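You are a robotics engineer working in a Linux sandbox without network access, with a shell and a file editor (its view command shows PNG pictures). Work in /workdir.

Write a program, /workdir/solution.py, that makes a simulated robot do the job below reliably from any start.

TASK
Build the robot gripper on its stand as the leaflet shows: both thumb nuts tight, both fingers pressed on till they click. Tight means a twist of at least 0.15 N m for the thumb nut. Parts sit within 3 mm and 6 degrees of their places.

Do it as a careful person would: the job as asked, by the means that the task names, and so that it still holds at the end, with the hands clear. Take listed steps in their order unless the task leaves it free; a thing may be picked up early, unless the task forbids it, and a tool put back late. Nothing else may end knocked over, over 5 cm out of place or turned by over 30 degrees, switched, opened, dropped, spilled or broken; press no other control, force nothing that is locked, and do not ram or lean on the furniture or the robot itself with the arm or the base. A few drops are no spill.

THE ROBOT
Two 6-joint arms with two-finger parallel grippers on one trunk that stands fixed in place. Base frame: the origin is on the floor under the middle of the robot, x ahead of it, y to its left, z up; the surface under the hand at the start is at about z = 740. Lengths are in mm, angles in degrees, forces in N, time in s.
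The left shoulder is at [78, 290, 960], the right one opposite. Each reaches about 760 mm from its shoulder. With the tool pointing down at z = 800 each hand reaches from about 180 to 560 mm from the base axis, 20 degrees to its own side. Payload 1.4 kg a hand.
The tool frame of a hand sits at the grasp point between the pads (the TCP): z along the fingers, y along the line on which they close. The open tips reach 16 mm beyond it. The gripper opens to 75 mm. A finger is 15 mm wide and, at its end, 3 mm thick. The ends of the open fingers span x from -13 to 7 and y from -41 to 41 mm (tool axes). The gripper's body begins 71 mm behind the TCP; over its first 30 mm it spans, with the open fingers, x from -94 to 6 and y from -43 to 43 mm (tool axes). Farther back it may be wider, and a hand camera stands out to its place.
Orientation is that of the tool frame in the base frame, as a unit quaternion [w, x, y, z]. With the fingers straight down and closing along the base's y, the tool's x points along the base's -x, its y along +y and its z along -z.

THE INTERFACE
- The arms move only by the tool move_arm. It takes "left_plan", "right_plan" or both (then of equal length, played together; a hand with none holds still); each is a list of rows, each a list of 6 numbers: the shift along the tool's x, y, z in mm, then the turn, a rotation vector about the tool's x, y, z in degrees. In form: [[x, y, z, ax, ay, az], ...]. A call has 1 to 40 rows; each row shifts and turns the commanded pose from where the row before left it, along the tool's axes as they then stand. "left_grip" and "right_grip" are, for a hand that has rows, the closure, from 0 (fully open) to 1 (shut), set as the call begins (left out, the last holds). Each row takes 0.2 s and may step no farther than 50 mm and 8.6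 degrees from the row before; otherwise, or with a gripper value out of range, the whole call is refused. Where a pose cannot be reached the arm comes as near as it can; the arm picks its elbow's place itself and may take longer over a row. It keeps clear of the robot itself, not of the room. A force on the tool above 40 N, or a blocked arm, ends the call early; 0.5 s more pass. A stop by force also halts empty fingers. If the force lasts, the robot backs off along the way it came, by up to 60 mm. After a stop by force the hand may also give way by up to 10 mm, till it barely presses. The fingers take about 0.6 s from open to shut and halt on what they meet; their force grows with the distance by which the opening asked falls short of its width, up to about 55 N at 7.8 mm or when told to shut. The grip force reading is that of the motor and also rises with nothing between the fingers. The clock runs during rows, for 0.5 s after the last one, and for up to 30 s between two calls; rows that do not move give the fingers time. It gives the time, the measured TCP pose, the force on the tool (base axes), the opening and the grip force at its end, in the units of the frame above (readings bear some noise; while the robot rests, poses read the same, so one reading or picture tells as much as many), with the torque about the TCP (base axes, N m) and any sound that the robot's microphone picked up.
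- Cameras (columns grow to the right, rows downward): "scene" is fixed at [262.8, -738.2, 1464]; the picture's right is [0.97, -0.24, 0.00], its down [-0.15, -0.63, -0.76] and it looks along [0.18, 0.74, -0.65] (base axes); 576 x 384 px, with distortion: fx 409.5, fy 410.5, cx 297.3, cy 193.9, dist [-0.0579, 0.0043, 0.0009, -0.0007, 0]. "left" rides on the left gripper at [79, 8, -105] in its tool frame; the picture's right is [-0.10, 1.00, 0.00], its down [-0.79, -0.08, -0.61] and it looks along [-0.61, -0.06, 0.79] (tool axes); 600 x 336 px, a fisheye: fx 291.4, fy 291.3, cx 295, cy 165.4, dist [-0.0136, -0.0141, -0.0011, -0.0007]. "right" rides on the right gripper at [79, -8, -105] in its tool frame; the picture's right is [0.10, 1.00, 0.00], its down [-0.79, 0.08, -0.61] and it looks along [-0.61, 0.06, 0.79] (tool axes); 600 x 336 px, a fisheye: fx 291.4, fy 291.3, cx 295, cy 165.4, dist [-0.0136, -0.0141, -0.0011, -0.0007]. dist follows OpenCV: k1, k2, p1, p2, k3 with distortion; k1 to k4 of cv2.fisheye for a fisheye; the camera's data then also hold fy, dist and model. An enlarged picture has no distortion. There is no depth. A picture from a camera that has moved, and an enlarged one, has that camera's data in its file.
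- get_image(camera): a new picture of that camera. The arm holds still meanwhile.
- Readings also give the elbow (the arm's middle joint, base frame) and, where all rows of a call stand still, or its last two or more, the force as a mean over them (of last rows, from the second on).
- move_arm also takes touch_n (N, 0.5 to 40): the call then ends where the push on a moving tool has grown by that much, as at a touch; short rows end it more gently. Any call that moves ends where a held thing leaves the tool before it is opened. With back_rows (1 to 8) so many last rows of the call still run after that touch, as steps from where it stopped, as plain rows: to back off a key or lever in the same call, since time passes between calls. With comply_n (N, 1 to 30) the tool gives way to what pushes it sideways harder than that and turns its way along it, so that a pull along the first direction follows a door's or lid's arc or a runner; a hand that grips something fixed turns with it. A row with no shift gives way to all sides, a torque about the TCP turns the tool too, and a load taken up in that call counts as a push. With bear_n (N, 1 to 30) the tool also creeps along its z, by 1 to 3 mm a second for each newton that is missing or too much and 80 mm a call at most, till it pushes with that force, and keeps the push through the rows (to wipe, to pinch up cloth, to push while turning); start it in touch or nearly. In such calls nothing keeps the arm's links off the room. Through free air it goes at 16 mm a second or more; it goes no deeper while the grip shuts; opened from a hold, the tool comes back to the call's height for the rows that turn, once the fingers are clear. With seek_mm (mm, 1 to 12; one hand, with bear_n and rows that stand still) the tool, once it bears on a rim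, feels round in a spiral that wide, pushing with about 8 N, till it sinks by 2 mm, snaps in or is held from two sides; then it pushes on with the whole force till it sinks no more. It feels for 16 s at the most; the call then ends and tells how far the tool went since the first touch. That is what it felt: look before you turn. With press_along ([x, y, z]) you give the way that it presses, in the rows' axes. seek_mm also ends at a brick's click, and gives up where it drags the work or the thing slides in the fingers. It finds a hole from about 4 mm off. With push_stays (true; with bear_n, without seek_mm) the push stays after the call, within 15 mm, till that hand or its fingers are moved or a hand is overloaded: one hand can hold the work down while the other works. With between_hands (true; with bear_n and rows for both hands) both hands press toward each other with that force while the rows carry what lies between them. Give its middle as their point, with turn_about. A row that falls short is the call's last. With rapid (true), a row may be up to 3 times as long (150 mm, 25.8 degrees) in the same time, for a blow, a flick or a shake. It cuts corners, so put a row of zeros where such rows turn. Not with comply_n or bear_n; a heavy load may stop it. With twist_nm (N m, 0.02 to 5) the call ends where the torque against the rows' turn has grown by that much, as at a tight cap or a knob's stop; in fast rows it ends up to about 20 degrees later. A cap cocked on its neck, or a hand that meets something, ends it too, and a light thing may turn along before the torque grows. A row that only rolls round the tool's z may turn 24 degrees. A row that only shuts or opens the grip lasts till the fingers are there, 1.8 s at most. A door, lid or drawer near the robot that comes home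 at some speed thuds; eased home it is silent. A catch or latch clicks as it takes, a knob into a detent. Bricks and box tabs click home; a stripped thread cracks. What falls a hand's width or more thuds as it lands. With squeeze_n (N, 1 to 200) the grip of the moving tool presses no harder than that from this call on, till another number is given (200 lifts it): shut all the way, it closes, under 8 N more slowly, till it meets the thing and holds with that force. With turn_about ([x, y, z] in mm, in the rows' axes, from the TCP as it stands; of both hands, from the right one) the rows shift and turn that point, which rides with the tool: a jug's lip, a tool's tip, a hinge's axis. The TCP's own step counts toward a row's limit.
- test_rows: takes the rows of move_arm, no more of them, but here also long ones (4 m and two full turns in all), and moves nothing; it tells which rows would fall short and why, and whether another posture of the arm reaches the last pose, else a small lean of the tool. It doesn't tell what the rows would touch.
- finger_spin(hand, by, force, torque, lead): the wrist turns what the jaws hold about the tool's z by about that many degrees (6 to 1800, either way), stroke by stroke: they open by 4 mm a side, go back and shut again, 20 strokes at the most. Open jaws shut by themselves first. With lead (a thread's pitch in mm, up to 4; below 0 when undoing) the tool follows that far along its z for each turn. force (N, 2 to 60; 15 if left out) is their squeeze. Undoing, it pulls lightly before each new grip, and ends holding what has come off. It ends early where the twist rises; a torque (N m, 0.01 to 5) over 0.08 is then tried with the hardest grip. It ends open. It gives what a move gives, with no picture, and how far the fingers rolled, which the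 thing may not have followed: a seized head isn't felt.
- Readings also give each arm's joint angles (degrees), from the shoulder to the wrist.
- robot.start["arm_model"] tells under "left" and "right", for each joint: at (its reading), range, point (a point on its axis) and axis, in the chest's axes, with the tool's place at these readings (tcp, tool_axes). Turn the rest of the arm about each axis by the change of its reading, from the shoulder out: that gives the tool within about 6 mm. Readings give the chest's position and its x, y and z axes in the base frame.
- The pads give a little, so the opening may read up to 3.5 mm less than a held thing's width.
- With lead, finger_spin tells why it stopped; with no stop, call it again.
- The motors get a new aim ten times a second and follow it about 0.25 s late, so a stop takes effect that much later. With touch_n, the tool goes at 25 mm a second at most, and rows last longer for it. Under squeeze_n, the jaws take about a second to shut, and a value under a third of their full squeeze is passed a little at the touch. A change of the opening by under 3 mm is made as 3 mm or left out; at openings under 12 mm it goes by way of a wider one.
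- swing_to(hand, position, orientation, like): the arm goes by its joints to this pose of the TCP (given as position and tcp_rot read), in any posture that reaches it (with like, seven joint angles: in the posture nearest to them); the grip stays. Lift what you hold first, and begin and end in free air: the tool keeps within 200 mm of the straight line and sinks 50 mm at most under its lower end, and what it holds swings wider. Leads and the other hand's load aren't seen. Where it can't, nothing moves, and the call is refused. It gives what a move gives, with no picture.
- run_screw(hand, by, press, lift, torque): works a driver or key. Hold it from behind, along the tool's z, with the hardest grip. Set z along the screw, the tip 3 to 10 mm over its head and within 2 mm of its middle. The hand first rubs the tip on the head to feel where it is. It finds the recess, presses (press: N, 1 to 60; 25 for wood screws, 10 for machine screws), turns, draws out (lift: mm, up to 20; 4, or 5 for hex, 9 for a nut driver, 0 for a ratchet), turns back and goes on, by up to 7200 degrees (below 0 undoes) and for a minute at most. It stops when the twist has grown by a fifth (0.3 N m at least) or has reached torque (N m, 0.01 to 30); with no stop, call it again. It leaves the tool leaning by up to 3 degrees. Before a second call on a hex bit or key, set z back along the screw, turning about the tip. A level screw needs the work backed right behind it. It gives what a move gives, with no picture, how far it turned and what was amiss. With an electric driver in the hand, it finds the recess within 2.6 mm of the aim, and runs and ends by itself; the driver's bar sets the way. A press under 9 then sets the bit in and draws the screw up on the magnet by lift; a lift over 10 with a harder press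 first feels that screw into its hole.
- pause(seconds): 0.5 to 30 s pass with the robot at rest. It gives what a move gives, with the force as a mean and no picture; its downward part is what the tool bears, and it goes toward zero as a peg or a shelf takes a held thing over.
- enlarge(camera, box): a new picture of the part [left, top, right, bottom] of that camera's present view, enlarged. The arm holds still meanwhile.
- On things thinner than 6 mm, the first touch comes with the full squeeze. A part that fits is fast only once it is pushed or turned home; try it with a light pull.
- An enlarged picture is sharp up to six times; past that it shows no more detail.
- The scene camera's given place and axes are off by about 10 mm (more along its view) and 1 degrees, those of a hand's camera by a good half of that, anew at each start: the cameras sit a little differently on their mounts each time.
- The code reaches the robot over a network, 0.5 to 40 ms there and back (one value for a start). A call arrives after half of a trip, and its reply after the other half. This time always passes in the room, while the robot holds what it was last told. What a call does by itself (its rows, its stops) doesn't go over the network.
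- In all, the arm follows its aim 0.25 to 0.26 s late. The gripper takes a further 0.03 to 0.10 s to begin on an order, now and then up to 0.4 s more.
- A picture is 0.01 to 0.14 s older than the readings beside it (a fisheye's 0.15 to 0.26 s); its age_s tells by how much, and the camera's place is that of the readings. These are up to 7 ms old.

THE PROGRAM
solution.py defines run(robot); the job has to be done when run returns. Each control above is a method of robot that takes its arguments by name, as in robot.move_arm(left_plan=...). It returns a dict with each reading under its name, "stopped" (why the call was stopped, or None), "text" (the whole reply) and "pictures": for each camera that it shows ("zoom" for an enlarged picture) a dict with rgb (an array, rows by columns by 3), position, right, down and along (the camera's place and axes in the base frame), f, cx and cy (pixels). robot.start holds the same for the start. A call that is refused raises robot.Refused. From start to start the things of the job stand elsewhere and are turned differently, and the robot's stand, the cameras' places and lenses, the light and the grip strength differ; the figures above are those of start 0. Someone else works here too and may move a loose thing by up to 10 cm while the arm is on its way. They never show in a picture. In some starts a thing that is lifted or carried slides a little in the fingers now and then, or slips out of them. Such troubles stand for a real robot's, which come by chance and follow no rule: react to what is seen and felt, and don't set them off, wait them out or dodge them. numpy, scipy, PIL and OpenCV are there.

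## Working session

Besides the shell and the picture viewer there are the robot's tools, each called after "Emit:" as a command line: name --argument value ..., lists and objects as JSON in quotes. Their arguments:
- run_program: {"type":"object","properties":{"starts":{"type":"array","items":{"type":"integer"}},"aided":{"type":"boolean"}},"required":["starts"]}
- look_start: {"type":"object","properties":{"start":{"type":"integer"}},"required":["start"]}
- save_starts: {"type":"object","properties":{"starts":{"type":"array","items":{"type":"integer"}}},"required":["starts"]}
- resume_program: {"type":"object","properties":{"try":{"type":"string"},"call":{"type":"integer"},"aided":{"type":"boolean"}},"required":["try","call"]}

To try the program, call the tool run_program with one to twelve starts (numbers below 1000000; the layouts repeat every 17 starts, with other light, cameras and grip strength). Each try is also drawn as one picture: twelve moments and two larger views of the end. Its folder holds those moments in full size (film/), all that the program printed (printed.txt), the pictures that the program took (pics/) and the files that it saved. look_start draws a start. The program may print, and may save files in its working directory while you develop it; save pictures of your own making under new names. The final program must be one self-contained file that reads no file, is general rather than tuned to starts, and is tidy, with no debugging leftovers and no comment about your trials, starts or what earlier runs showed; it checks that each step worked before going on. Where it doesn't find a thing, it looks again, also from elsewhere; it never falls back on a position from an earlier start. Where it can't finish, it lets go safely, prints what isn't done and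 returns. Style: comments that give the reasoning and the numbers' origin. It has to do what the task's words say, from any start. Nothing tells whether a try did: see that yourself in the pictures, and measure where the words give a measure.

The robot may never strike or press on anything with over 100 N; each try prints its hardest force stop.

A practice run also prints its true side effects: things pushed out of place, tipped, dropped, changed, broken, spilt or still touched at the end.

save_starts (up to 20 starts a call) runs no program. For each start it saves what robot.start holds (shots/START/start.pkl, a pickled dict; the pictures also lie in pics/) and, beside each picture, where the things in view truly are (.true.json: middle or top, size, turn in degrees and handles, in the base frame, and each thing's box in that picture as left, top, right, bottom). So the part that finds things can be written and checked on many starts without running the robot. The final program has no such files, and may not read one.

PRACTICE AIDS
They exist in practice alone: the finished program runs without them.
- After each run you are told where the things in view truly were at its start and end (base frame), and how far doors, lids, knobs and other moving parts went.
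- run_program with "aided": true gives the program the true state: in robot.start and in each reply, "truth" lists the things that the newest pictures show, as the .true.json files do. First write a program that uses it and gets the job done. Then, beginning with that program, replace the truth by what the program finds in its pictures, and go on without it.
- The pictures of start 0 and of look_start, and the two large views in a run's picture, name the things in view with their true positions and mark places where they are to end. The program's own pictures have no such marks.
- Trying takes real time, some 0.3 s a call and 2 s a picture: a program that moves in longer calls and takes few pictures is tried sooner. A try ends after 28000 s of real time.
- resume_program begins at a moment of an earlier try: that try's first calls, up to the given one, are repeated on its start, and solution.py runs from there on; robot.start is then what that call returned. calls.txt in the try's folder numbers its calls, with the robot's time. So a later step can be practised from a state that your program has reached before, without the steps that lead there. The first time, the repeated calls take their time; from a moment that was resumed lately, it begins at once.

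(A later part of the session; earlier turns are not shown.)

```bash
cd /workdir && cat src/h_find.py
```

```text
from g_look import *


# ----------------------------------------------------------------------------------------------
# Finding the parts: blobs that nothing known accounts for are tried against the kit's shapes.
# ----------------------------------------------------------------------------------------------

EASEL_MODEL = Model([EASEL])
# Right shapes score about 0.45 to 0.9 and wrong ones up to 0.55: a middling score needs a second view.
LIKELY, SURE = 0.36, 0.62


def disc(radius):
    return cv2.getStructuringElement(cv2.MORPH_ELLIPSE, (2 * int(radius) + 1,) * 2)


def silhouette(picture, solids, grow=0):
    """The pixels that (model, pose in the camera) pairs cover, grown by so many pixels."""
    mask = np.zeros(picture.rgb.shape[:2], np.uint8)
    for model, T in solids:
        for piece in model.pieces:
            seen = apply(T, piece.corners)
            if seen[:, 2].max() > 20:
                seen[:, 2] = np.maximum(seen[:, 2], 20)
                cv2.fillConvexPoly(mask, cv2.convexHull(picture.pixels(seen).round().astype(np.int32)), 1)
    return cv2.dilate(mask, disc(grow)) > 0


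def settle(picture, model, W, hiders, spread, reaches=(9, 5, 3)):
    """Fit a model that stands near W (base frame); spread is about its middle, in base axes."""
    middle, back = apply(W, model.middle), inv(picture.pose)
    moved = lambda v: about(middle, v) @ W
    result = fit([(picture, model, hiders)], lambda v: [back @ moved(v)], spread, reaches=reaches)
    return moved(result.values), result


def likeness(picture, model, T, hiders):
    """The share of a model's visible pixels that have the tint they should, and the share that is visible."""
    corners = picture.pixels(apply(T, model.corners))
    pixels = np.stack(np.meshgrid(*np.linspace(corners.min(0), corners.max(0), 26).T), -1).reshape(-1, 2)
    back = inv(T)
    depth, piece = model.hit(back[:3, 3], picture.rays(pixels) @ back[:3, :3].T)
    pixels, depth, piece = pixels[piece >= 0], depth[piece >= 0], piece[piece >= 0]
    seen = picture.holds(pixels)
    for other, where in hiders:
        back = inv(where)
        seen &= other.hit(back[:3, 3], picture.rays(pixels) @ back[:3, :3].T)[0] > depth
    if not seen.any():
        return 0.0, 0.0
    right = [picture.tints[model.pieces[k].tint][v, u] for (u, v), k in zip(pixels[seen].astype(int), piece[seen])]
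    return float(np.mean(right)), float(seen.mean())


class Finder(Sight):
    def __init__(self, robot):
        super().__init__(robot)
        self.easel = None

    def missing(self):
        return [kind for kind in KINDS if sum(t.kind is kind for t in self.things) < kind.count]

    def loose(self, kind):
        return [t for t in self.standing() if t.kind is kind and not t.built]

    def hiders(self, picture, skip=()):
        """All that is known to stand in a picture, the hands' loads included."""
        back = inv(picture.pose)
        solids = [picture.hand] + [(t.model, back @ t.pose) for t in self.standing(skip)]
        solids += [(a.held[0].model, back @ a.tool() @ a.held[1]) for a in self.arms if a.held and a.held[0] not in skip]
        solids += [(hand_model(round(a.width, 1)), back @ a.tool()) for a in self.arms if a is not picture.arm]
        cone = np.arctan(norm(picture.size / 2 + np.abs(picture.centre - picture.size / 2)) / picture.f)
        middles = [(apply(T, model.middle), model.radius) for model, T in solids]
        return [solid for solid, (m, r) in zip(solids, middles)
                if norm(m) < r or np.arccos(m[2] / norm(m)) - np.arcsin(r / norm(m)) < cone]

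    # The leaflet -----------------------------------------------------------------------------

    def set_easel(self, T, spare=0.0):
        """Keep clear of the easel, of spare mm to both its sides, and of the room's wall behind it."""
        wide = EASEL.corners + np.sign(EASEL.corners) * [spare, 0, 0]
        self.walls[1:] = [Hull(apply(T, wide)), Hull(apply(T, block(900, (200, 300), (0, 600)).corners))]

    def find_easel(self, pictures):
        """The card has a white margin; beside it and before it lies the darker table."""
        across, up = np.linspace(-205, 205, 30), np.linspace(8, 110, 8)
        inside = np.vstack([np.c_[across, np.full(30, 2.0), np.full(30, 6.5)]]
                           + [np.c_[np.full(8, x), up / 2, 3 + up * 0.866] for x in (-206, 206)])
        outside = np.vstack([inside[:30] * [1, 0, 0] - [0, 5, 0], inside[30:] * [216 / 206, 1, 1]])
        grid = np.stack(np.meshgrid(np.arange(-120, 121, 5), np.arange(110, 260, 4), np.arange(-9, 9.1, 1.2)), -1).reshape(-1, 3)
        places = self.stand.pose @ poses(spin(2, grid[:, 2]), grid * [1, 1, 0])
        score = np.zeros(len(grid))
        for picture in pictures:
            T = inv(picture.pose) @ places
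            white = np.where(silhouette(picture, self.hiders(picture), 4), 0, picture.tints["white"] - 0.5)
            for points, sign in ((inside, 1), (outside, -1)):
                seen = np.swapaxes(T[:, :3, :3] @ points.T + T[:, :3, 3:], 1, 2)
                score += sign * sample(white.astype(np.float32), picture.pixels(seen)).sum(1)
        if score.max() < 12:
            return False
        self.easel = places[score.argmax()]
        self.set_easel(self.easel, 5)
        return True

    # Loose things ----------------------------------------------------------------------------

    def table_in(self, picture):
        """The pixels that show the table top: the hull of its grey, less the easel."""
        cells = np.stack(np.meshgrid(*(np.arange(0, n, 4) for n in picture.size)), -1)
        u, v, _ = np.moveaxis(apply(inv(self.stand.pose), on_plane(picture, cells, self.table)), -1, 0)
        grey = picture.tints["table"][::4, ::4] & (np.abs(u) < 700) & (v > -330) & (v < 420)
        grey = cv2.erode(grey.astype(np.uint8), disc(2))
        mask = np.zeros(picture.rgb.shape[:2], np.uint8)
        if grey.any():
            hand = silhouette(picture, [picture.hand])[::4, ::4] & (cv2.dilate(grey, disc(40)) > 0)
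            cv2.fillConvexPoly(mask, cv2.convexHull(cells[(grey > 0) | hand].astype(np.int32)), 1)
        if self.easel is not None:
            mask[silhouette(picture, [(EASEL_MODEL, inv(picture.pose) @ self.easel)], 8)] = 0
        return cv2.erode(mask, disc(4)) > 0

    def blobs(self, picture, key, area):
        """Patches of a key tint, or of edges, that no known thing covers: (mask, middle) each, big ones first."""
        scale = picture.f / norm(on_plane(picture, picture.centre, self.table) - picture.pose[:3, 3])  # pixels a mm
        if key == "grey":
            dx, dy = picture.slopes
            mask = cv2.blur((dx * dx + dy * dy).sum(-1), (3, 3)) > 4.5 ** 2
        else:
            mask = cv2.morphologyEx(picture.tints[key].astype(np.uint8), cv2.MORPH_OPEN, disc(2)) > 0
        mask &= area & ~silhouette(picture, self.hiders(picture), 3.5 * scale)
        mask = cv2.morphologyEx(mask.astype(np.uint8), cv2.MORPH_CLOSE, disc(4 * scale))
        count, labels, boxes, _ = cv2.connectedComponentsWithStats(mask)
        return [(labels == k, boxes[k, :2] + boxes[k, 2:4] / 2, boxes[k, 2:4]) for k in 1 + np.argsort(-boxes[1:, 4])
                if boxes[k, 4] > 90 * scale ** 2 and boxes[k, 2:4].min() > 7 * scale]

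    def lay(self, picture, model, W, pixel):
        """A pose over the table's origin, moved along the table until the model's middle lies at a pixel."""
        middle = apply(W, model.middle)
        return shift(*(on_plane(picture, pixel, self.table + middle[2]) - middle)) @ W

    def match(self, picture, blob, kind, rests, hiders):
        """The best (score, likelihood, pose) of a kind for a blob, over its rests and headings."""
        mask, middle, size = blob
        model, back = kind.model, inv(picture.pose)
        radius = picture.f * model.radius / norm(on_plane(picture, middle, self.table) - picture.pose[:3, 3])
        if size.max() < (1.0 if kind.key == "grey" else 0.6) * radius:
            return 0.0, 0.0, None
        reach = min(0.35 * radius + 0.5 * abs(norm(size) - 2 * radius) + 6, 90)
        coarse = 3 if radius < 70 else 5
        slid = []
        for rest in rests:
            period = 360.0 if abs(rest[2, 2]) < 0.99 else kind.pattern if kind.period or kind.pattern < 360 else 1.0
            for angle in np.linspace(0, period, int(np.radians(period) * radius / (2.6 * coarse)) + 1, endpoint=False):
                W = pose(rot_z(angle)) @ rest
                T = back @ self.lay(picture, model, W, middle)
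                change, score = best_shift(picture, [(model, T)], reach, coarse=coarse)
                slid.append((score, rest, self.lay(picture, model, W, picture.pixels(apply(change @ T, model.middle)))))
        best = 0.0, 0.0, None
        for _, rest, W in sorted(slid, key=lambda s: -s[0])[:4]:
            W, result = settle(picture, model, W, hiders, [4, 4, 1.2, 0.6, 0.6, 6])
            tinted, visible = likeness(picture, model, back @ W, hiders)
            covered = (mask & silhouette(picture, [(model, back @ W)], 3 + 0.04 * radius)).sum() / mask.sum()
            likely = result.share * tinted * min(1.0, visible / 0.75) * min(1.0, covered / 0.8)
            if likely * (1 + covered) > best[0]:
                level = pose(rot_z(heading(W @ inv(rest)))) @ rest
                best = likely * (1 + covered), likely, self.lay(picture, model, level, picture.pixels(apply(back @ W, model.middle)))
        return best

    def recheck(self, picture, thing):
        """How well a picture bears out a thing within 6 mm of its known place, and its pose by that
        picture; None if the picture doesn't show that place well."""
        hiders, T = self.hiders(picture, [thing]), inv(picture.pose) @ thing.pose
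        if not picture.holds(picture.pixels(apply(T, thing.model.corners)), 10).all():
            return None
        if likeness(picture, thing.model, T, hiders)[1] < 0.8:
            return None
        middle = apply(T, thing.model.middle)
        change, _ = best_shift(picture, [(thing.model, T)], 6 * picture.f / middle[2], hiders)
        slid = on_plane(picture, picture.pixels(apply(change, middle)), thing.middle()[2]) - thing.middle()
        W, result = settle(picture, thing.model, shift(*slid) @ thing.pose, hiders, [3, 3, 0.8, 0.4, 0.4, 4])
        return result.share * likeness(picture, thing.model, inv(picture.pose) @ W, hiders)[0], W

    def review(self, picture, wanted, skip=()):
        """Bring the known things up to date with a picture. What was in doubt, or is not where it
        was, has to be found anew. Gives the places of the blobs that are left unexplained."""
        doubted = []
        for thing in self.standing(skip):
            if not thing.built and thing.model is not REST and thing is not self.stand:
                seen = self.recheck(picture, thing)
                if seen and (thing.likely < SURE and thing.model not in HOLDER_SET or seen[0] < 0.22):
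                    doubted.append(thing)
                    doubted += [t for t in self.things if t.model is REST and norm(t.middle() - thing.middle()) < 25]
                elif seen and seen[0] > LIKELY and thing.likely < SURE:
                    thing.likely = 1 - (1 - thing.likely) * (1 - seen[0])
        self.things = [t for t in self.things if t not in doubted]
        LOG('review', doubted)  # dev
        area, left = self.table_in(picture), []
        rim = ~cv2.erode((area & ~silhouette(picture, [picture.hand])).astype(np.uint8), disc(8), borderValue=0).astype(bool)
        for key in ("orange", "brass", "blue", "wood", "black", "green", "grey"):
            for blob in self.blobs(picture, key, area)[:8]:
                hiders = self.hiders(picture)
                if silhouette(picture, hiders)[blob[0]].mean() > 0.5:
                    continue
                found = [self.match(picture, blob, kind, rests, hiders) + (kind,) for kind, rests in wanted if kind.key == key]
                _, likely, W, kind = max(found, key=lambda f: f[0], default=(0, 0, None, None))
                LOG('  blob', key, on_plane(picture, blob[1], 750)[:2].round(), [(f[3].name, round(f[1], 2)) for f in found if f[1] > 0.2])  # dev
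                if likely > LIKELY and abs(W[1, 3]) < 660 and min(w.depth(W[None, :3, 3])[0] for w in self.walls) > 0:
                    # A blob that runs out of view may be a corner of something bigger.
                    self.enter(kind, W, likely * (0.85 if rim[blob[0]].any() else 1), doubted)
                elif not rim[blob[0]].any():
                    left.append(on_plane(picture, blob[1], self.table + 10))
        return left

    def enter(self, kind, W, likely, doubted):
        """Note a find, unless it overlaps something more likely. One too many of a kind puts the others in doubt."""
        for member, model, offset in kind.members:
            new = Thing(member, W @ offset, model, likely)
            for old in doubted:
                if old.model is model and norm(old.middle() - new.middle()) < 12:
                    new.likely = 1 - (1 - likely) * (1 - old.likely)
            clashes = [t for t in self.standing() if norm(t.middle() - new.middle()) < t.model.radius + model.radius
                       and (t.model is model or not any({t.model, model} <= s for s in (HOLDER_SET, REST_SET)))
                       and least_depth(bulk_of(t.model).depth, model, inv(t.pose) @ new.pose) < -2]
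            if all(t.likely < new.likely for t in clashes):
                self.things = [t for t in self.things if t not in clashes]
                alike = [t for t in self.standing() if t.model is model and not t.built]
                if sum(t.model is model for t in self.things) >= (member.count if member else 1):
                    for thing in alike if new.likely >= SURE else ():
                        thing.likely = min(thing.likely, 0.5)
                    new.likely = min(new.likely, 0.6)
                self.things.append(new)

    def scan(self, place, wanted, radius=150, turn_taken=0):
        """Look at a place on the table with the arm that has the easier way there, or on odd turns
        with the other one; gives what review() does."""
        arms = sorted((a for a in self.arms if not a.held), key=lambda a: norm(place - a.chain.foot))
        if turn_taken % 2 and norm(place - arms[-1].chain.foot) < 650:
            arms.reverse()
        distance = (330, 420) if radius > 100 else (220, 340)
        for arm in arms:
            picture = self.look_at(arm, place, radius, distance, (35, 60) if turn_taken else (45, 80))
            if picture:
                return self.review(picture, wanted)
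        return []

    def survey(self, places, wanted, needed=KINDS):
        """Look over places until nothing that is needed is missing, and again at all that is in doubt."""
        places, odd, looks = list(places), [], []
        looked = lambda place: sum(norm(place - p) < 35 for p in looks)
        for _ in range(90):
            lacking = any(kind in needed for kind in self.missing())
            doubts = [t.middle() for t in self.standing() if t.likely < SURE and t.kind and looked(t.middle()) < 3]
            odd = [p for p in odd if looked(p) < 2 and all(norm(t.middle() - p) > 0.8 * t.model.radius for t in self.things)]
            if lacking and places:
                odd += self.scan(places.pop(0), wanted)
            elif doubts or (lacking and odd):
                place = min(doubts or odd, key=lambda p: min(norm(p - a.tool()[:3, 3]) for a in self.arms))
                odd += self.scan(place, wanted, 100, looked(place))
                looks.append(place)
            else:
                break
        for kind in KINDS:
            alike = sorted((t for t in self.things if t.kind is kind), key=lambda t: -t.likely - t.built)
            self.things = [t for t in self.things if t not in alike[kind.count:]]
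        return not any(kind in needed for kind in self.missing())

    def tiles(self, offset=0.0):
        """Places about 190 mm apart that cover the table but for the leaflet, in the order of a sweep by each arm."""
        sweep = [(280, 100), (280, 310), (280, 520), (460, 520), (640, 500), (640, 300), (460, 310), (460, 100), (640, 95)]
        places = [np.array([x + offset, side * (y - offset), self.table]) for side in (1, -1) for x, y in sweep]
        return [p for p in places if self.walls[1].depth(p + [0, 0, 5]) > -20]

    def find_all(self):
        """Find the stand, the arms' errors, the leaflet's easel and the whole kit."""
        self.find_stand()
        self.set_easel(self.stand.pose @ shift(15, 135, 0), 90)  # wherever it may stand
        self.calibrate()
        for attempt in range(3):
            corners = [apply(self.stand.pose, [u, 190, 20]) for u in (-210, 210)]
            pictures = [self.look_at(arm, p, 170, (340, 450), (30, 55)) for arm, p in zip(self.arms, corners)]
            if self.find_easel([p for p in pictures if p]):
                break
        return self.survey(self.tiles(), LAID_OUT) or self.survey(self.tiles(70), ANY_WAY)
```

```bash
cd /workdir && cat src/i_grasp.py
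```

```text
from h_find import *


# ----------------------------------------------------------------------------------------------
# Choosing grips: which arm takes a part how, and whether it has to set it down on the way.
# ----------------------------------------------------------------------------------------------

STANDOFF = 55.0  # the hand stops this far short of a part, to look at it
REGRASP = 7.0  # what setting a part down and taking it anew costs, on the scale of the grips' costs


class Stuck(Halt):
    """There is no way on from here that the planner knows."""


class Holds:
    """Ways to hold a part: for each the tool's pose in the part's frame, the width and a cost."""

    def __init__(self, found, taken=False):
        self.found = found
        self.tools, self.widths, self.costs = (np.array(v, float) for v in zip(*found))
        self.corners = np.array([apply(T, hand_corners(w + 10)) for T, w in zip(self.tools, self.widths)])
        self.taken = np.arange(len(found)) >= len(found) - taken  # the last one may be the grip that a hand has now


def own_depth(model, T, width):
    """How far a hand at T, in a part's frame, keeps off that part; its body has to keep 4 mm more."""
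    inside = apply(inv(T), model.skin())
    return min(hand_depth(inside, width).min(), BODY_BULK.depth(inside).min() - 4)


@lru_cache(maxsize=None)
def holds_of(kind):
    found = []
    for axis, width, point, cost in kind.grips:
        for y in (axis, -axis):
            for angle in range(0, 360, 10):
                z = turn(angle * y) @ np.roll(axis, 1)
                R = np.c_[np.cross(y, z), y, z]
                T = pose(R, point - R @ PINCH)
                found.append((T, width, cost))
                # Where the part lies too low for that, the jaws take less of it and keep 2.5 mm off the table.
                for rest in kind.rests:
                    rise = 2.5 - apply(rest @ T, hand_corners(width))[:, 2].min()
                    if 0.7 < rise < 7.5 and abs(rest[2, :3] @ y) < 0.1 and rest[2, :3] @ z < -0.5:
                        found.append((shift(*rise * rest[2, :3]) @ T, width, cost + 0.2 * rise))
    return Holds([hold for hold in found if own_depth(kind.model, *hold[:2]) > -0.6])


class Site:
    """A pose at which an arm is to take or leave a part, with a cost for each hold. The costs come
    from the reach alone at first; check() adds what the surroundings allow."""

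    def __init__(self, room, arm, thing, holds, W, extra=0.0, step=None):
        self.room, self.arm, self.thing, self.holds, self.step = room, arm, thing, holds, step
        self.parts, self.checked = W @ thing.kind.turns, {}
        self.tools = self.parts[:, None] @ holds.tools
        floor = np.array([(holds.corners @ P[2, :3]).min(1) + P[2, 3] for P in self.parts]) - room.table
        usable = (self.tools[..., 2, 2] < -0.15) & (floor > np.where(holds.taken, -10, 1.8))
        tools = self.tools[usable]
        raised, backed = shift(0, 0, step.clear + 8 if step else 30) @ tools, tools @ shift(0, 0, -STANDOFF)
        margin = np.min([arm.margin(arm.chain.joints(T)) for T in ([tools, raised] if step else [tools, raised, backed])], 0)
        margin += 2.5 * np.broadcast_to(holds.taken, usable.shape)[usable]
        leaning = np.degrees(np.arccos(np.clip(-tools[:, 2, 2], -1, 1)))
        # The camera sees best from 20 to 60 degrees above a part; from straight above the jaws hide its foot.
        view = np.degrees(np.arcsin(unit(tools[:, :3, :3] @ (arm.mount()[:3, 3] - PINCH))[:, 2]))
        cost = (leaning / 45) ** 2 + (np.maximum(16 - margin, 0) / 7) ** 2 + np.maximum(4 - floor[usable], 0) / 2
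        cost += np.maximum(np.abs(view - 40) - 22, 0) / (10 if step else 25)
        self.table = np.full(usable.shape, np.inf)
        self.table[usable] = np.where(margin > 4, cost + extra, np.inf)
        self.costs = self.table.min(0)

    def check(self, h):
        """Settle the cost of a hold, and the best of the part's equal turns for it."""
        room, width, best = self.room, self.holds.widths[h], (np.inf, None, None)
        least = 0.3 if self.holds.taken[h] else 2.0
        for s in np.argsort(self.table[:, h]):
            if self.table[s, h] >= best[0]:
                break
            T = self.tools[s, h]
            if self.step:
                way = [shift(0, 0, up) @ T for up in np.arange(self.step.drop(self.holds.tools[h], width), self.step.clear + 8, 15)]
            else:
                way = [T, T @ shift(0, 0, -0.4 * STANDOFF), T @ shift(0, 0, -STANDOFF), shift(0, 0, 15) @ T]
            shut = min([room.hand_gap(W, width, [self.thing], floor=False) for W in way[:None if self.step else 1]], default=0.0)
            for spare, dearer in ((12, 0), (7, 0.7)) if self.step else ((22, 0), (11, 1.0)):
                opening, gap = min(width + spare, OPEN), shut
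                for W in way:
                    if gap >= least:
                        gap = min(gap, room.hand_gap(W, opening, [self.thing], floor=False))
                cost = self.table[s, h] + dearer + (max(7 - gap, 0) / 3) ** 2
                if gap >= least and cost < best[0] and room.link_gap(self.arm, self.arm.chain.joints(T)) > 8:
                    best = cost, s, opening
        self.costs[h], self.checked[h] = best[0], best[1:]

    def choice(self, h):
        """The part's pose, the tool's pose and the opening for a checked hold."""
        s, opening = self.checked[h]
        return self.parts[s], self.tools[s, h], opening


class Planner(Finder):
    def __init__(self, robot):
        super().__init__(robot)
        self.placed = {}  # the part that each finished step has put in

    def free_spots(self, thing):
        """The roomiest place in each of five strips of the table, from right to left."""
        spots = []
        for middle in (-280, -130, 0, 130, 280):
            grid = np.array([(x, middle + y, self.table + 8) for x in range(240, 481, 20) for y in range(-60, 61, 20)])
            room = np.min([bulk_of(t.model).depth(apply(inv(t.pose), grid)) - (50 if t is self.stand else 0)
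                           for t in self.standing([thing])] + [wall.depth(grid) - 40 for wall in self.walls], 0)
            score = np.minimum(room, thing.model.radius + 60) - 0.1 * norm(grid[:, :2] - [340, middle])
            if room[score.argmax()] > 0.3 * thing.model.radius + 15:
                spots.append(grid[score.argmax()] - [0, 0, 8])
        return spots

    def stopovers(self, thing):
        """Poses in which a part could be set down, with what each costs beyond a plain regrasp."""
        kind, found = thing.kind, []
        for spot in self.free_spots(thing):
            for k, rest in enumerate(kind.rests):
                upright = abs(rest[2, 2]) > 0.99
                for angle in range(0, (kind.period or 1) if upright else 360, 30):
                    W = pose(rot_z(angle)) @ rest
                    W = shift(*spot) @ shift(*-apply(W, kind.model.middle)[:2]) @ W
                    if self.part_gap(kind.model, W, [thing], floor=False) > 15:
                        found.append((W, (0.0 if k == 0 or kind is FINGER and k == 1 else 1.0) + 2.0 * (kind is BOARD)))
        return found

    def plan(self, thing, step=None, shunned=()):
        """The next leg of the cheapest way to bring a part to its seat, or with no step to a free spot:
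        (hold, site), where it is to be taken or, if it is in hand, left. shunned lists the holds that
        have failed, as (arm, tool's pose in the part)."""
        holds, holder = holds_of(thing.kind), self.holder(thing)
        if holder:
            holds = Holds(holds.found + [(inv(holder.held[1]), holder.span, 0.0)], taken=True)
        own = np.array([np.where(holds.taken, np.inf, holds.costs)] * 2)
        for arm, T in shunned:
            own[self.arms.index(arm)] += 2.0 * (norm((holds.tools[:, :3, :3] - T[:3, :3]).reshape(-1, 9)) < 0.4)
        starts = None if holder else [Site(self, arm, thing, holds, thing.pose) for arm in self.arms]
        cost, sites = np.inf, [[], []]
        if step:
            sites = [[Site(self, arm, thing, holds, step.seat(self), step=step)] for arm in self.arms]
            cost, path = self.cheapest(holder, starts, sites, np.zeros(1), own)
        if cost > REGRASP + 4:
            stops = self.stopovers(thing)
            sites = [known + [Site(self, arm, thing, holds, *s) for s in stops] for arm, known in zip(self.arms, sites)]
            final = np.r_[0, np.full(len(stops), np.inf)] if step else np.zeros(len(stops))
            cost, path = self.cheapest(holder, starts, sites, final, own)
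        if cost == np.inf:
            raise Stuck("no grip brings the %s to its place" % thing.kind.name)
        LOG('plan', thing, cost, [(s.arm.side[0], 'seat' if s.step else s.choice(h)[0][:2, 3].round(), int(holds.widths[h]), round(180 - lean(s.choice(h)[1])), s.costs[h]) for h, s in path])  # dev
        return path[0]

    def cheapest(self, holder, starts, sites, final, own):
        """Shortest path over sites and holds. sites lists the same poses for each arm, and final is 0
        for those where the path may end. The sites on the best path are checked until it stands."""
        between = np.array([[site.costs for site in row] for row in sites]).reshape(2, len(final), own.shape[1])
        for _ in range(3000 if len(final) else 0):
            # With n regrasps left: the cost to come for a part left at each site, and for one in hand.
            onward, ahead = [final], [(between + final[:, None]).min(1)]
            for _ in range(3 if final.max() > 0 else 0):
                onward.append(np.minimum(final, (between + (own + ahead[-1])[:, None]).min((0, 2)) + REGRASP))
                ahead.append((between + onward[-1][:, None]).min(1))
            if holder:
                total = np.full(own.shape, np.inf)
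                total[self.arms.index(holder), -1] = ahead[-1][self.arms.index(holder), -1]
            else:
                total = np.array([site.costs for site in starts]) + own + ahead[-1]
            if total.min() == np.inf:
                break
            a, h = np.unravel_index(total.argmin(), total.shape)
            path = [] if holder else [(a, None, h)]
            for n in reversed(range(len(onward))):
                m = (between[a, :, h] + onward[n]).argmin()
                path.append((a, m, h))
                if final[m] == 0:
                    break
                a, h = np.unravel_index((between[:, m] + own + ahead[n - 1]).argmin(), own.shape)
                path.append((a, m, h))
            legs = [(h, starts[a] if m is None else sites[a][m]) for a, m, h in path]
            if all(h in site.checked for h, site in legs):
                return total.min(), legs
            for (a, m, h), (_, site) in zip(path, legs):
                if h not in site.checked:
                    site.check(h)
                    if m is not None:
                        between[a, m, h] = site.costs[h]
        return np.inf, None

    def ease(self, thing):
        """What the best grip on a part costs where it lies."""
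        best = np.inf
        for arm in self.arms:
            site = Site(self, arm, thing, holds_of(thing.kind), thing.pose)
            for h in np.argsort(site.costs + site.holds.costs):
                if site.costs[h] + site.holds.costs[h] >= best:
                    break
                site.check(h)
                best = min(best, site.costs[h] + site.holds.costs[h])
        return best

    def walled_in(self):
        """Loose parts by the stand that the growing gripper would shut off before their turn."""
        found, things, placed = [], self.things, self.placed
        self.things, self.placed = [t for t in things if t.built or not t.kind], dict(placed)
        for step in (s for s in STEPS if s not in placed):
            near = [t for t in things if t.kind is step.kind and not t.built and norm(t.middle() - self.stand.middle()) < 170]
            found += [t for t in near if t not in found and self.ease(t) > 6]
            self.placed[step] = Thing(step.kind, step.seat(self))
            self.things.append(self.placed[step])
        self.things, self.placed = things, placed
        return found


# ----------------------------------------------------------------------------------------------
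# The leaflet's steps.
# ----------------------------------------------------------------------------------------------

class Step:
    """Put a part at a place in the stand's frame, or in the frame of the part from an earlier step.

    rim: the height over the seat at which the part meets its guide; play: how far off it may be there.
    clear: the height from which it is lowered straight. flush: it is as wide as what it sits on."""

    def __init__(self, kind, place, rim, play, clear=0.0, flush=False, on=None):
        self.kind, self.place, self.rim, self.play, self.flush, self.on = kind, place, rim, play, flush, on
        self.clear = max(clear, rim + 10)

    def seat(self, room):
        return (room.placed[self.on].pose if self.on else room.stand.pose) @ self.place

    def drop(self, hold, width):
        """Jaws that reach below a flush part let go of it this high, and it slides home on the studs."""
        return max(0.0, 2.0 - apply(hold, hand_corners(width))[:, 2].min()) if self.flush else 0.0


HALF = pose(rot_z(180))
MOTOR_STEP = Step(MOTOR, shift(0, 0, 37.6), 10, 0.5, clear=25)
DECK_STEP = Step(DECK, shift(0, 0, 79.9), 35.4, 1.2, flush=True)
RACK_STEPS = [Step(RACK, T @ shift(-16, -17.5, 85.9), 10.6, 0.6, clear=32) for T in (np.eye(4), HALF)]
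FINGER_STEPS = [Step(FINGER, shift(-5.5, 9.55, 22), 12, 1.0, on=step) for step in RACK_STEPS]
MAST_STEP = Step(MAST, shift(0, -58, 30.2), 14, 0.7)
STEPS = [MOTOR_STEP,
         Step(CAPACITOR, shift(32, 0, 37.6), 7.8, 0.5, clear=45),
         Step(BOARD, shift(-32, 0, 37.6), 10.7, 0.5, clear=45),
         Step(SHELL, shift(0, 0, 33.9), 3.7, 1.3, clear=92),
         DECK_STEP,
         Step(PINION, shift(0, 0, 48.3), 9.7, 1.0, on=MOTOR_STEP),
         *RACK_STEPS,
         Step(COVER, shift(0, 0, 96.5), 23.4, 1.0, flush=True),
         *[Step(NUT, shift(x, 0, 102.3), 13, 1.0) for x in STUDS],
         *FINGER_STEPS,
         *[Step(PAD, shift(0, 8.6, 46), 20, 0.6, on=step) for step in FINGER_STEPS],
         MAST_STEP,
         Step(CAMERA, shift(0, 0, 46), 14, 0.6, on=MAST_STEP)]
```

```bash
cd /workdir && cat src/j_work.py; cat dev/devrun.py dev/wrap.py dev/ck.py dev/rs.sh dev/lg.sh dev/kv.py src/devlog.py
```

```text
from i_grasp import *


# ----------------------------------------------------------------------------------------------
# Taking parts up and setting them down.
# ----------------------------------------------------------------------------------------------

SQUEEZE = 35  # N: holds the heaviest part at any lean, and is far from crushing any


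class Handler(Planner):
    def __init__(self, robot):
        super().__init__(robot)
        self.shunned = []

    def locate(self, arm, thing, W, reach, spread):
        """A close picture of a part that lies near W: its pose by that picture, and how likely that is."""
        model = thing.model
        picture = arm.picture(apply(W, model.middle), model.radius + reach + 6)
        hiders, back = self.hiders(picture, [thing]), inv(picture.pose)
        middle = apply(back @ W, model.middle)
        change, _ = best_shift(picture, [(model, back @ W)], reach * picture.f / middle[2], hiders, coarse=4)
        slid = on_plane(picture, picture.pixels(apply(change, middle)), apply(W, model.middle)[2])
        W, result = settle(picture, model, shift(*slid - apply(W, model.middle)) @ W, hiders, spread, (14, 7, 3))
        KEEP('locate ' + thing.kind.name, picture, [(model, back @ W)] + hiders)  # dev
        return W, result.share * likeness(picture, model, back @ W, hiders)[0]

    def fetch(self, thing, h, site):
        """Take a part up. Tells whether that worked; if not, what is known of the table is up to date."""
        arm, hold, width = site.arm, site.holds.tools[h], site.holds.widths[h]
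        part, tool, opening = site.choice(h)
        hold = inv(thing.pose) @ part @ hold
        self.travel(arm, arm.chain.joints(tool @ shift(0, 0, -STANDOFF)), opening, rest=0)
        arm.find_aim()
        W, likely = self.locate(arm, thing, thing.pose, 10, [4, 4, 2, 0.7, 0.7, 5])
        LOG(' hover', likely, delta_of(inv(thing.pose) @ W))  # dev
        if likely < 0.25:
            self.lose(thing)
            return False
        # The picture gives the part against the hand, so the arm is corrected rather than the table's height.
        arm.chain = arm.chain.moved(shift(0, 0, thing.middle()[2] - apply(W, thing.model.middle)[2]))
        thing.pose = self.level(thing, W)
        hold = self.nearest_turn(thing.kind, inv(thing.pose) @ tool, hold) @ hold
        if not arm.glide(thing.pose @ hold, 16, rest=2):
            raise Halt("the %s hand met something" % arm.side)
        for _ in range(2):
            W, likely = self.locate(arm, thing, thing.pose, 5, [2, 2, 1, 0.5, 0.5, 3])
            goal = self.level(thing, W) @ self.nearest_turn(thing.kind, inv(self.level(thing, W)) @ arm.tool(), hold) @ hold
            miss = delta_of(inv(arm.tool()) @ goal)
            LOG(' at grip', likely, miss)  # dev
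            if likely < 0.2:
                self.retreat(arm, thing)
                self.lose(thing)
                return False
            thing.pose = self.level(thing, W)
            if (np.abs(miss) < [2, 1.3, 2, 4, 6, 4]).all():
                break
            arm.nudge(arm.tool()[:3, 3], delta_of(goal @ inv(arm.tool())) * [0, 0, 0, 1, 1, 1] + np.r_[goal[:3, 3] - arm.tool()[:3, 3], 0, 0, 0], np.repeat([0.7, 2.0], 3))
        arm.wait(6, opening=0, squeeze_n=SQUEEZE)
        LOG(' shut', arm.width, width, arm.reply[arm.side + '_grasp_force'])  # dev
        if abs(arm.width - width + 1.2) > 3.5:
            arm.wait(2, opening)
            self.retreat(arm, thing)
            self.shunned.append((arm, site.holds.tools[h]))
            return False
        # The jaws have centred the part and squared it with their faces.
        G = inv(arm.tool()) @ thing.pose
        G = pose(turn(np.degrees(np.cross(G[:3, :3] @ hold[:3, 1], Y)))) @ G
        arm.held, arm.span = (thing, shift(0, -apply(G, apply(hold, PINCH))[1], 0) @ G), width
        arm.glide(shift(0, 0, 28) @ arm.tool(), 9, rest=2)
        arm.forget_fix()
        return self.weigh_up(arm)

    def level(self, thing, W):
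        """A measured pose, with the height and the lean that the part is known to have."""
        level = pose(rot_z(heading(W @ inv(thing.pose)))) @ thing.pose
        return shift(*(apply(W, thing.model.middle) - apply(level, thing.model.middle)) * [1, 1, 0]) @ level

    def nearest_turn(self, kind, A, B):
        """Of the turns that leave a part as it is, the one that brings B nearest to A."""
        M = A[:2, :3] @ B[:2, :3].T
        angle = np.degrees(np.arctan2(M[1, 0] - M[0, 1], M[0, 0] + M[1, 1]))
        return pose(rot_z(angle - wrap(angle, kind.period) if kind.period else angle))

    def weigh_up(self, arm):
        """Measure how a part sits in the jaws. It can have slid along them and swung about their axis."""
        thing, G = arm.held
        if arm.width < arm.span - 5:
            return self.dropped(arm)
        model = thing.model
        picture = arm.picture(apply(arm.tool() @ G, model.middle), model.radius + 14)
        hiders, eye = self.hiders(picture, [thing]), inv(arm.mount())
        best = 0.0, G
        for swings, reach in (((0,), 3), (range(-40, 41, 8), 12)):
            slid = []
            for swing in swings:
                T = eye @ about(PINCH, [0, 0, 0, 0, swing, 0]) @ G
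                change, score = best_shift(picture, [(model, T)], reach * picture.f / 140, hiders, coarse=4)
                moved = inv(eye)[:3, :3] @ (apply(change @ T, model.middle) - apply(T, model.middle))
                slid.append((score, shift(*moved * [1, 0, 1]) @ inv(eye) @ T))
            for _, guess in sorted(slid, key=lambda s: -s[0])[:3]:
                result = fit([(picture, model, hiders)], lambda v: [eye @ about(PINCH, v) @ guess], [3, 0.8, 3, 2, 4, 2])
                found = about(PINCH, result.values) @ guess
                best = max(best, (result.share * likeness(picture, model, eye @ found, hiders)[0], found), key=lambda b: b[0])
            if best[0] > 0.4:
                break
        LOG(' in hand', best[0], delta_of(shift(*-PINCH) @ best[1] @ inv(G) @ shift(*PINCH)), arm.width)  # dev
        KEEP('hand ' + thing.kind.name, picture, [(model, eye @ best[1])] + hiders)  # dev
        if best[0] > 0.2:
            arm.held = thing, best[1]
        return True

    def dropped(self, arm):
        """A part has left the jaws: it has to be found again."""
        thing, G = arm.held
        thing.pose, arm.held = arm.tool() @ G, None
        LOG('DROPPED', thing)  # dev
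        self.lose(thing)
        return False

    def lose(self, thing):
        """Look for a part that is not where it was, from there outward."""
        self.things = [t for t in self.things if t is not thing]
        self.last_seen = thing.middle()

    def retreat(self, arm, thing=None):
        """Draw an open hand away, upward or backward, whichever leaves more air."""
        start, ways = arm.tool(), []
        for share in (0.0, 0.5, 1.0):
            way = unit(share * -start[:3, 2] + (1 - share) * Z)
            for length in (60, 40, 20):
                line = [shift(*way * s) @ start for s in np.linspace(0, length, 6)[1:]]
                if arm.margin(arm.chain.joints(line[-1])) > 1:
                    gaps = [self.hand_gap(T, arm.width) for T in line]
                    ways.append((min(min(gaps), 5) + 0.05 * gaps[-1], line[-1]))
                    break
        if ways:
            arm.glide(max(ways, key=lambda w: w[0])[1], 14, rest=1)

    def set_down(self, arm, part, opening):
        """Put the part in hand on the table and let go."""
        thing, G = arm.held
        tool = part @ inv(G)
        tool = shift(0, 0, max(0.0, self.table + 1 - apply(tool, hand_corners(opening))[:, 2].min())) @ tool
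        self.travel(arm, arm.chain.joints(shift(0, 0, 28) @ tool), rest=0)
        # 1.5 mm more than the arm's model asks for makes sure that it touches; the arm gives way.
        arm.glide(shift(0, 0, -1.5) @ tool, 9, free=False)
        arm.wait(2, opening)
        arm.held, thing.pose, thing.likely = None, part, 1.0
        self.retreat(arm)


# ----------------------------------------------------------------------------------------------
# Fitting parts. The hand's own camera and the other hand's watch the part and its seat from two
# sides, which takes the arm's errors out and gives the depth that one camera lacks.
# ----------------------------------------------------------------------------------------------

GATE = 3.0  # a part is lined up this high over its rim


class Fitter(Handler):
    def assembly(self, skip=()):
        return [t for t in self.things if (t.built or t is self.stand) and t not in skip]

    def post_watcher(self, arm, tools, part):
        """Put the other hand where its camera sees a part at its rim, across the working camera's view."""
        watcher, (thing, G) = self.other(arm), arm.held
        foot = thing.model.skin()[thing.model.skin()[:, 2] < 10]
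        marks = apply(part, foot[self.random.choice(len(foot), 40)])
        focus, busy = marks.mean(0), [arm.chain.joints(T) for T in tools]
        q, eyes = self.viewpoints(watcher, focus, (200, 380), (15, 50), aside=(-20, 20), above=(4, 22), count=6000)
        stays = apply(inv(watcher.camera()), focus)
        if abs(stays[0]) < 0.5 * stays[2] and 0 < stays[1] < 0.45 * stays[2]:
            q, eyes = np.vstack([q, watcher.joints()]), np.vstack([eyes, watcher.camera()[:3, 3]])
        across = unit(focus - eyes) @ unit(focus - (tools[0] @ arm.mount())[:3, 3])
        costs = 5 * across ** 2 + norm(focus - eyes) / 150 + 0.3 * self.effort(watcher, q)
        solids = [(hand_model(round(arm.width)), tools[0])] + [(t.model, t.pose) for t in self.standing()
                                                                if norm(t.middle() - focus) < 150]
        balls, radii = arm_balls(arm, busy[0])[np.r_[2:9, -2, -1], None], BALL_RADII[np.r_[2:9, -2, -1], None]

        def hidden(eye):
            rays = marks - eye
            share = np.clip(((balls - eye) * rays).sum(-1) / (rays * rays).sum(-1), 0, 1)
            lost = (norm(eye + share[..., None] * rays - balls) < radii).any(0)
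            for model, T in solids:
                lost |= model.hit(apply(inv(T), eye), rays @ T[:3, :3])[0] < 0.99
            return lost.mean()

        apart = np.min([self.arms_gap(watcher, q, b) for b in busy], 0) > 40
        apart &= (watcher.chain.tool(q)[:, 2, :3] @ hand_corners(OPEN).T).min(1) + watcher.chain.tool(q)[:, 2, 3] > self.table + 45
        picks = np.flatnonzero(apart)[np.argsort(costs[apart])[:200]]
        costs = np.array([costs[k] + 6 * hidden(eyes[k]) for k in picks])
        found = self.go_first(watcher, q[picks], costs)
        LOG(' watcher', found, len(q), len(picks), norm(focus - watcher.camera()[:3, 3]), hidden(watcher.camera()[:3, 3]), unit(focus - watcher.camera()[:3, 3]) @ unit(focus - (tools[0] @ arm.mount())[:3, 3]))  # dev
        return [watcher] if found else []

    def observe(self, arms, thing, step, slip=1.0):
        """Fit the assembly and a part to a picture from each of the arms. This corrects the arms for
        the time being, the part's pose (in the jaws, if it is held), and that of the part it goes on.
        slip scales how far the part may have moved. Tells how well the part's edges matched."""
        holder = self.holder(thing)
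        where = lambda: holder.tool() @ holder.held[1] if holder else thing.pose
        mate = self.placed[step.on] if step.on and step.on.kind is not MOTOR else None
        rim = apply(step.seat(self), [0, 0, step.rim])
        reach = np.vstack([apply(where(), thing.model.corners), rim - 15, rim + 15])
        centre = (reach.min(0) + reach.max(0)) / 2
        pictures = [arm.picture(centre, norm(reach - centre).max() + 12) for arm in arms]
        for picture in pictures:
            if not picture.arm.fixed:
                back = inv(picture.pose)
                solids = [(t.model, back @ t.pose) for t in self.assembly([thing])]
                change, _ = best_shift(picture, solids, 7 * picture.f / norm(apply(back, centre)),
                                       self.hiders(picture, self.assembly([thing])), coarse=4)
                picture.arm.chain = picture.arm.chain.moved(shift(*centre - apply(picture.pose @ change @ back, centre)))
                picture.pose = picture.arm.camera()
        terms, owners = [], []
        for k, picture in enumerate(pictures):
            for t in [thing] + self.assembly([thing]):
                terms.append((picture, t.model, self.hiders(picture, [t])))
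                owners.append((k, t))
        spread = [([0.7] * 3 + [0.1] * 3) if arm.fixed else ([2.5] * 3 + [0.4] * 3) for arm in arms]
        spread += [slip * np.array([1.5, 0.5, 1.5, 1, 2, 1] if holder else [1, 1, 1, 2, 2, 2])]
        spread += [[1, 1, 0.4, 1.2, 1.2, 1.5]] if mate else []
        tool, n = holder and holder.tool(), len(arms)

        def changes(v):
            fixes = [about(centre, six) for six in v.reshape(-1, 6)[:n]]
            if holder:
                grip = about(PINCH, v[6 * n:]) @ holder.held[1]
                moved = {thing: fixes[arms.index(holder)] @ tool @ grip}
            else:
                grip, moved = None, {thing: about(thing.middle(), v[6 * n:]) @ thing.pose}
            if mate:
                moved[mate] = about(rim, v[-6:]) @ mate.pose
            return fixes, grip, moved

        def places(v):
            fixes, _, moved = changes(v)
            backs = [inv(fix @ picture.pose) for fix, picture in zip(fixes, pictures)]
            return [backs[k] @ moved.get(t, t.pose) for k, t in owners]

        result = fit(terms, places, np.concatenate(spread), (16, 8, 3), 6.0)
        fixes, grip, moved = changes(result.values)
        for k, picture in enumerate(pictures): KEEP('observe ' + thing.kind.name, picture, [(t.model, T) for (j, t), T in zip(owners, places(result.values)) if j == k] + self.hiders(picture, self.assembly() + [thing]))  # dev
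        for arm, fix in zip(arms, fixes):
            DATA('fix', side=arm.side, read=arm.read, aim=arm.aim, tool=fix @ arm.tool(), was=arm.tool(), fixed=arm.fixed, J=arm.chain.jacobian(arm.joints()))  # dev
            arm.chain, arm.fixed = arm.chain.moved(fix), True
        for t, W in moved.items():
            t.pose = W
        if holder:
            holder.held = thing, grip
        LOG('  observe', ['%s:%d/%.2f' % (t.kind.name[:4] if t.kind else 'stand', c, s) for (_, t), c, s in zip(owners, result.counts, result.shares) if c > 15], result.values.round(1))  # dev
        own = [(count, share) for (_, t), count, share in zip(owners, result.counts, result.shares) if t is thing]
        return sum(c * s for c, s in own) / max(1, sum(c for c, _ in own))

    def offset(self, thing, step):
        """The seat, turned as the part is, and the part's miss: shift of its foot and turn, in base axes."""
        holder = self.holder(thing)
        W, seat = holder.tool() @ holder.held[1] if holder else thing.pose, step.seat(self)
        seat = seat @ self.nearest_turn(thing.kind, inv(seat) @ W, np.eye(4))
        return seat, np.r_[W[:3, 3] - seat[:3, 3], turn_of(W[:3, :3] @ seat[:3, :3].T)]

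    def line_up(self, arm, cameras, step):
        """Bring the part in hand to the gate. From there it is dipped in by the shoulder alone, as other
        joints would first have to cross their dead bands; the gate lies where that arc begins."""
        thing = arm.held[0]
        length = max(np.abs(thing.model.corners[:, :2]).max(), 1)
        tolerance = np.array([0.4 * step.play] * 2 + [1.2] + [min(1.0, 35 / length)] * 2
                             + [np.degrees(0.4 * step.play / length) if thing.kind.period else 2])
        seen, nudges = False, 0
        for attempt in range(16):
            seat, miss = self.offset(thing, step)
            point = seat[:3, 3] + miss[:3]
            arc = arm.chain.jacobian(arm.joints(), point)[:3, 1]
            up = unit(seat[:3, 2])
            miss[:3] -= step.rim * up + arc / arc[2] * np.clip(miss[2] - step.rim, GATE - 0.7, GATE + 2.5)
            LOG('  gate', miss)  # dev
            if norm(miss[:3]) > 6 or norm(miss[3:]) > 5:
                arm.glide(about(point, -miss + [0, 0, 1.5, 0, 0, 0]) @ arm.tool(), 12, rest=1)
                arm.relax()
                seen = False
            elif not seen:
                self.observe(cameras, thing, step)
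                seen = True
            elif (np.abs(miss) < (1.2 + 0.08 * attempt) * tolerance).all() or not arm.nudge(point, -miss, tolerance):
                if nudges < 1:
                    break
                seen, nudges = False, -2
            else:
                nudges += 1
            self.check_hold(arm)

    def check_hold(self, arm):
        if arm.width < arm.span - 5:
            self.dropped(arm)
            raise Halt("a part slipped from the %s hand" % arm.side)

    def dip(self, arm, step, height):
        """Lower the part in hand from the gate to a height over its seat. Gives the height that it reached."""
        thing = arm.held[0]
        seat, miss = self.offset(thing, step)
        q, path = arm.joints(), []
        if miss[2] > step.rim:
            fall = arm.chain.jacobian(q, seat[:3, 3] + miss[:3])[2, 1]
            path = list(q + np.outer([0.4, 0.7, 1], [0, (step.rim - 2 - miss[2]) / fall, 0, 0, 0, 0]))
        goal = seat @ shift(0, 0, height) @ inv(arm.held[1])
        start = arm.chain.tool(path[-1]) if path else arm.tool()
        arm.follow(np.vstack(path + [arm.straight(goal, start)]), free=False)
        self.check_hold(arm)
        LOG('  dip to', height, self.offset(thing, step)[1], arm.force)  # dev
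        return self.offset(thing, step)[1][2]

    def fit_part(self, arm, step, part, opening):
        """Put the part in hand into its seat, let go, and see whether it sits."""
        thing, G = arm.held
        over = lambda height: shift(0, 0, height) @ part @ inv(arm.held[1])
        cameras = [arm] + self.post_watcher(arm, [over(step.rim + GATE), over(step.clear + 6)], shift(0, 0, step.rim + GATE) @ part)
        self.travel(arm, arm.chain.joints(over(step.clear + 6)), rest=0)
        arm.find_aim()
        self.check_hold(arm)
        if self.observe([arm], thing, step, 1.5) < 0.3:
            self.weigh_up(arm)
        for attempt in range(6):
            self.line_up(arm, cameras, step)
            drop = step.drop(inv(arm.held[1]), arm.span)
            trial = max(drop - 2, step.rim - 10)
            height = self.dip(arm, step, trial)
            if height < trial + 3.5 and trial > drop - 2:
                height = self.dip(arm, step, drop - 2)
            self.observe(cameras, thing, step)
            height = self.offset(thing, step)[1][2]
            LOG(' down', self.offset(thing, step)[1])  # dev
            if height < max(drop + 1.5, step.rim - 4):
                break
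            arm.glide(shift(0, 0, step.rim + GATE + 2 - height) @ arm.tool(), 6)
        else:
            raise Halt("the %s won't go in" % thing.kind.name)
        arm.relax()
        arm.wait(2, opening)
        seat, miss = self.offset(thing, step)
        arm.held, thing.pose = None, shift(*miss[:2], 0) @ seat
        self.retreat(arm)
        self.observe(cameras, thing, step, 1.5)
        seat, miss = self.offset(thing, step)
        LOG('SEATED', thing.kind.name, miss)  # dev
        thing.built, self.placed[step] = True, thing
        thing.pose = shift(*miss[:2], 0) @ seat @ pose(rot_z(miss[5]))
        for hand in self.arms:
            hand.forget_fix()

    def do_step(self, step):
        for _ in range(12):
            holder = next((arm for arm in self.arms if arm.held), None)
            thing = holder.held[0] if holder else min(self.loose(step.kind), key=lambda t: norm(t.middle() - step.seat(self)[:3, 3]))
            h, site = self.plan(thing, step, self.shunned)
            part, _, opening = site.choice(h)
            if not holder:
                if not self.fetch(thing, h, site):
                    raise Halt("fetch failed")
            elif site.step:
                return self.fit_part(holder, step, part, opening)
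            else:
                self.set_down(holder, part, opening)
from wrap import *
from j_work import *
import json
def snap(c):
    c.table=c.stand.pose[2,3]-FEET
    for t in c.things[1:]:
        rests=[shift(0,0,18)] if t.kind is COVER else [shift(0,0,5.7)] if t.kind in (BOARD,MAST) else t.kind.rests if t.kind else [np.eye(4)]
        r=max(rests,key=lambda r:r[2,:3]@t.pose[2,:3]); W=pose(rot_z(heading(t.pose@inv(r))))@r
        t.pose=shift(*(t.middle()-apply(W,t.model.middle))[:2],c.table)@W
def run(robot):
    cfg=json.load(open('/workdir/dev/cfg.json'))
    r=Counted(robot)
    if cfg.get('resume'):
        S.n,c=ck.load(cfg['resume'],r)
        c.__class__=Fitter
        for k,v in dict(placed={},shunned=[]).items(): c.__dict__.setdefault(k,v)
        c.placed={STEPS[k] if isinstance(k,int) else k:v for k,v in c.placed.items()}
        if 'found' in cfg['resume']: snap(c)
        for a in c.arms: a.__dict__.setdefault('fixed',False); a.__dict__.setdefault('span',0); a.__dict__.setdefault('kick',np.tile([0.12,0,0,-0.1,-0.05,0],(2,1)))
    else:
        c=Fitter(r)
        for a in c.arms: a.find_aim()
        c.find_all(); checkpoint(c,'found')
    try:
        for k,step in enumerate(STEPS[:cfg['until']]):
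            if step not in c.placed:
                c.do_step(step); checkpoint(c,str(k+1))
    except Exception: LOG(traceback.format_exc())
import sys,time,json,traceback; sys.path[:0]=['/workdir/src','/workdir/dev']
from devlog import *
import ck
class Counted:
    """counts the calls and keeps the robot's time for the log"""
    def __init__(s,r,n=0): s.r=r; s.start=r.start; s.Refused=r.Refused; S.n=n; S.f=open('log.txt','w'); s.truth=r.start.get('truth')
    def __getattr__(s,name):
        f=getattr(s.r,name)
        def g(**k):
            S.n+=1
            out=f(**k); S.t=out.get('t',S.t)
            if out.get('truth'): s.truth=out['truth']
            if out.get('stopped'): LOG('STOP',name,out['stopped'])
            if 'ound' in out.get('text','') and name!='enlarge': LOG('TEXT',[l for l in out['text'].split('\n') if 'ound' in l])
            return out
        return g
def checkpoint(c,name):
    ck.dump((S.n,c),'ck_%s.pkl'%name,c.robot); LOG('checkpoint',name,'cpu',time.process_time())
"""pickling that keeps the identity of module-level kinds and models"""
import pickle, sys
def table():
    import d_shapes as D
    t={}
    for n,v in vars(D).items():
        if isinstance(v,D.Kind) and n.isupper(): t[n]=v; t.setdefault(n+'.model',v.model)
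        elif isinstance(v,D.Model) and n.isupper(): t[n]=v
    G=sys.modules.get('i_grasp')
    for k,st in enumerate(G.STEPS if G else ()): t['step%d'%k]=st
    return t
def dump(obj,fn,robot=None):
    import d_shapes as D
    ids={id(v):k for k,v in reversed(list(table().items()))}
    class P(pickle.Pickler):
        def persistent_id(self,o):
            if robot is not None and o is robot: return 'robot'
            return ids.get(id(o))
    with open(fn,'wb') as f: P(f).dump(obj)
def load(fn,robot=None):
    t=table(); t['robot']=robot
    class U(pickle.Unpickler):
        def persistent_load(self,k): return t[k]
    with open(fn,'rb') as f: return U(f).load()
# usage: rs.sh run ckname until  -> sets cfg, prints the call number
cd /workdir; echo "{\"resume\":\"/workdir/runs/$1/ck_$2.pkl\",\"until\":$3}" > dev/cfg.json; grep "checkpoint $2 " runs/$1/log.txt
# lg.sh run [from] [to] [grep -v pattern]
f=$(ls -d /workdir/runs/$1*/ | head -1)log.txt
awk -v a=${2:-0} -v b=${3:-99999} '($1+0>=a && $1+0<=b) || $1+0==0' $f | grep -v -E "${4:-ZZZZ}" | sed -E 's/ +/ /g; s/\[ /[/g; s/-?0\. ( |\])/0\1/g; s/\. /  /g; s/ +/ /g; s/ \]/]/g; s/^ //' | cut -c1-230
"""kv.py run pattern-or-numbers... [size=] [cols=] [raw] -> tmp/m.png of kept pictures with overlays"""
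import sys; sys.path[:0]=['/workdir/src','/workdir/dev']
from viz import *
from i_grasp import *
import ck,glob,os
def loadk(f):
    d=ck.load(f); p=Picture.__new__(Picture); p.rgb=cv2.imdecode(d['jpg'],1)[...,::-1].copy(); p.f=d['f']; p.centre=d['centre']; p.size=np.array(p.rgb.shape[1::-1]); p.pose=d['pose']; p.grey=d['grey']
    p.hand=(hand_model(round(d['width'],1)),inv(d['mount'])); return p,d['solids']
if __name__=='__main__':
    o=dict(a.split('=') for a in sys.argv[2:] if '=' in a); run=glob.glob('/workdir/runs/'+sys.argv[1]+'*')[0]
    fs=sorted(glob.glob(run+'/k/*.pkl'),key=lambda f:int(os.path.basename(f).split('_')[1]))
    sel=[]
    for a in sys.argv[2:]:
        if '=' in a: continue
        if a[0].isdigit():
            lo,hi=(a.split('-')*2)[:2]; sel+=[f for f in fs if int(lo)<=int(os.path.basename(f)[:4])<=int(hi)]
        else: sel+=[f for f in fs if a in os.path.basename(f)]
    size=int(o.get('size',400)); ims=[]
    for f in sel:
        p,solids=loadk(f); k=size/p.size.max()
        ims.append(overlay(p,[] if o.get('raw') else solids,k,gamma=1))
    mont(ims,int(o.get('cols',3)),labels=[os.path.basename(f)[:-4] for f in sel]); print(len(ims))
import numpy as np, pickle, os
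np.set_printoptions(precision=2,suppress=True,linewidth=200)
class S: f=None; t=0; n=0; k=0
def fmt(x):
    if isinstance(x,(float,np.floating)): return '%.2f'%x
    if isinstance(x,(list,tuple)): return '['+' '.join(fmt(v) for v in x)+']'
    return str(x)
def LOG(*a):
    if S.f: print('%4d %6.1f'%(S.n,S.t),*[fmt(x) for x in a],file=S.f,flush=True)
def KEEP(name,picture,solids):
    """store a picture with its fitted models for later viewing"""
    if not S.f: return
    import cv2, ck
    S.k+=1; os.makedirs('k',exist_ok=True)
    d=dict(jpg=cv2.imencode('.jpg',picture.rgb[...,::-1],[1,95])[1],f=picture.f,centre=picture.centre,pose=picture.pose,grey=picture.grey,width=picture.arm.width,mount=picture.arm.mount(),solids=solids)
    ck.dump(d,'k/%04d_%d_%s.pkl'%(S.n,S.k,name.replace(' ','_')))
def DATA(name,**k):
    if S.f: pickle.dump((name,S.n,S.t,k),open('data.pkl','ab'))
```

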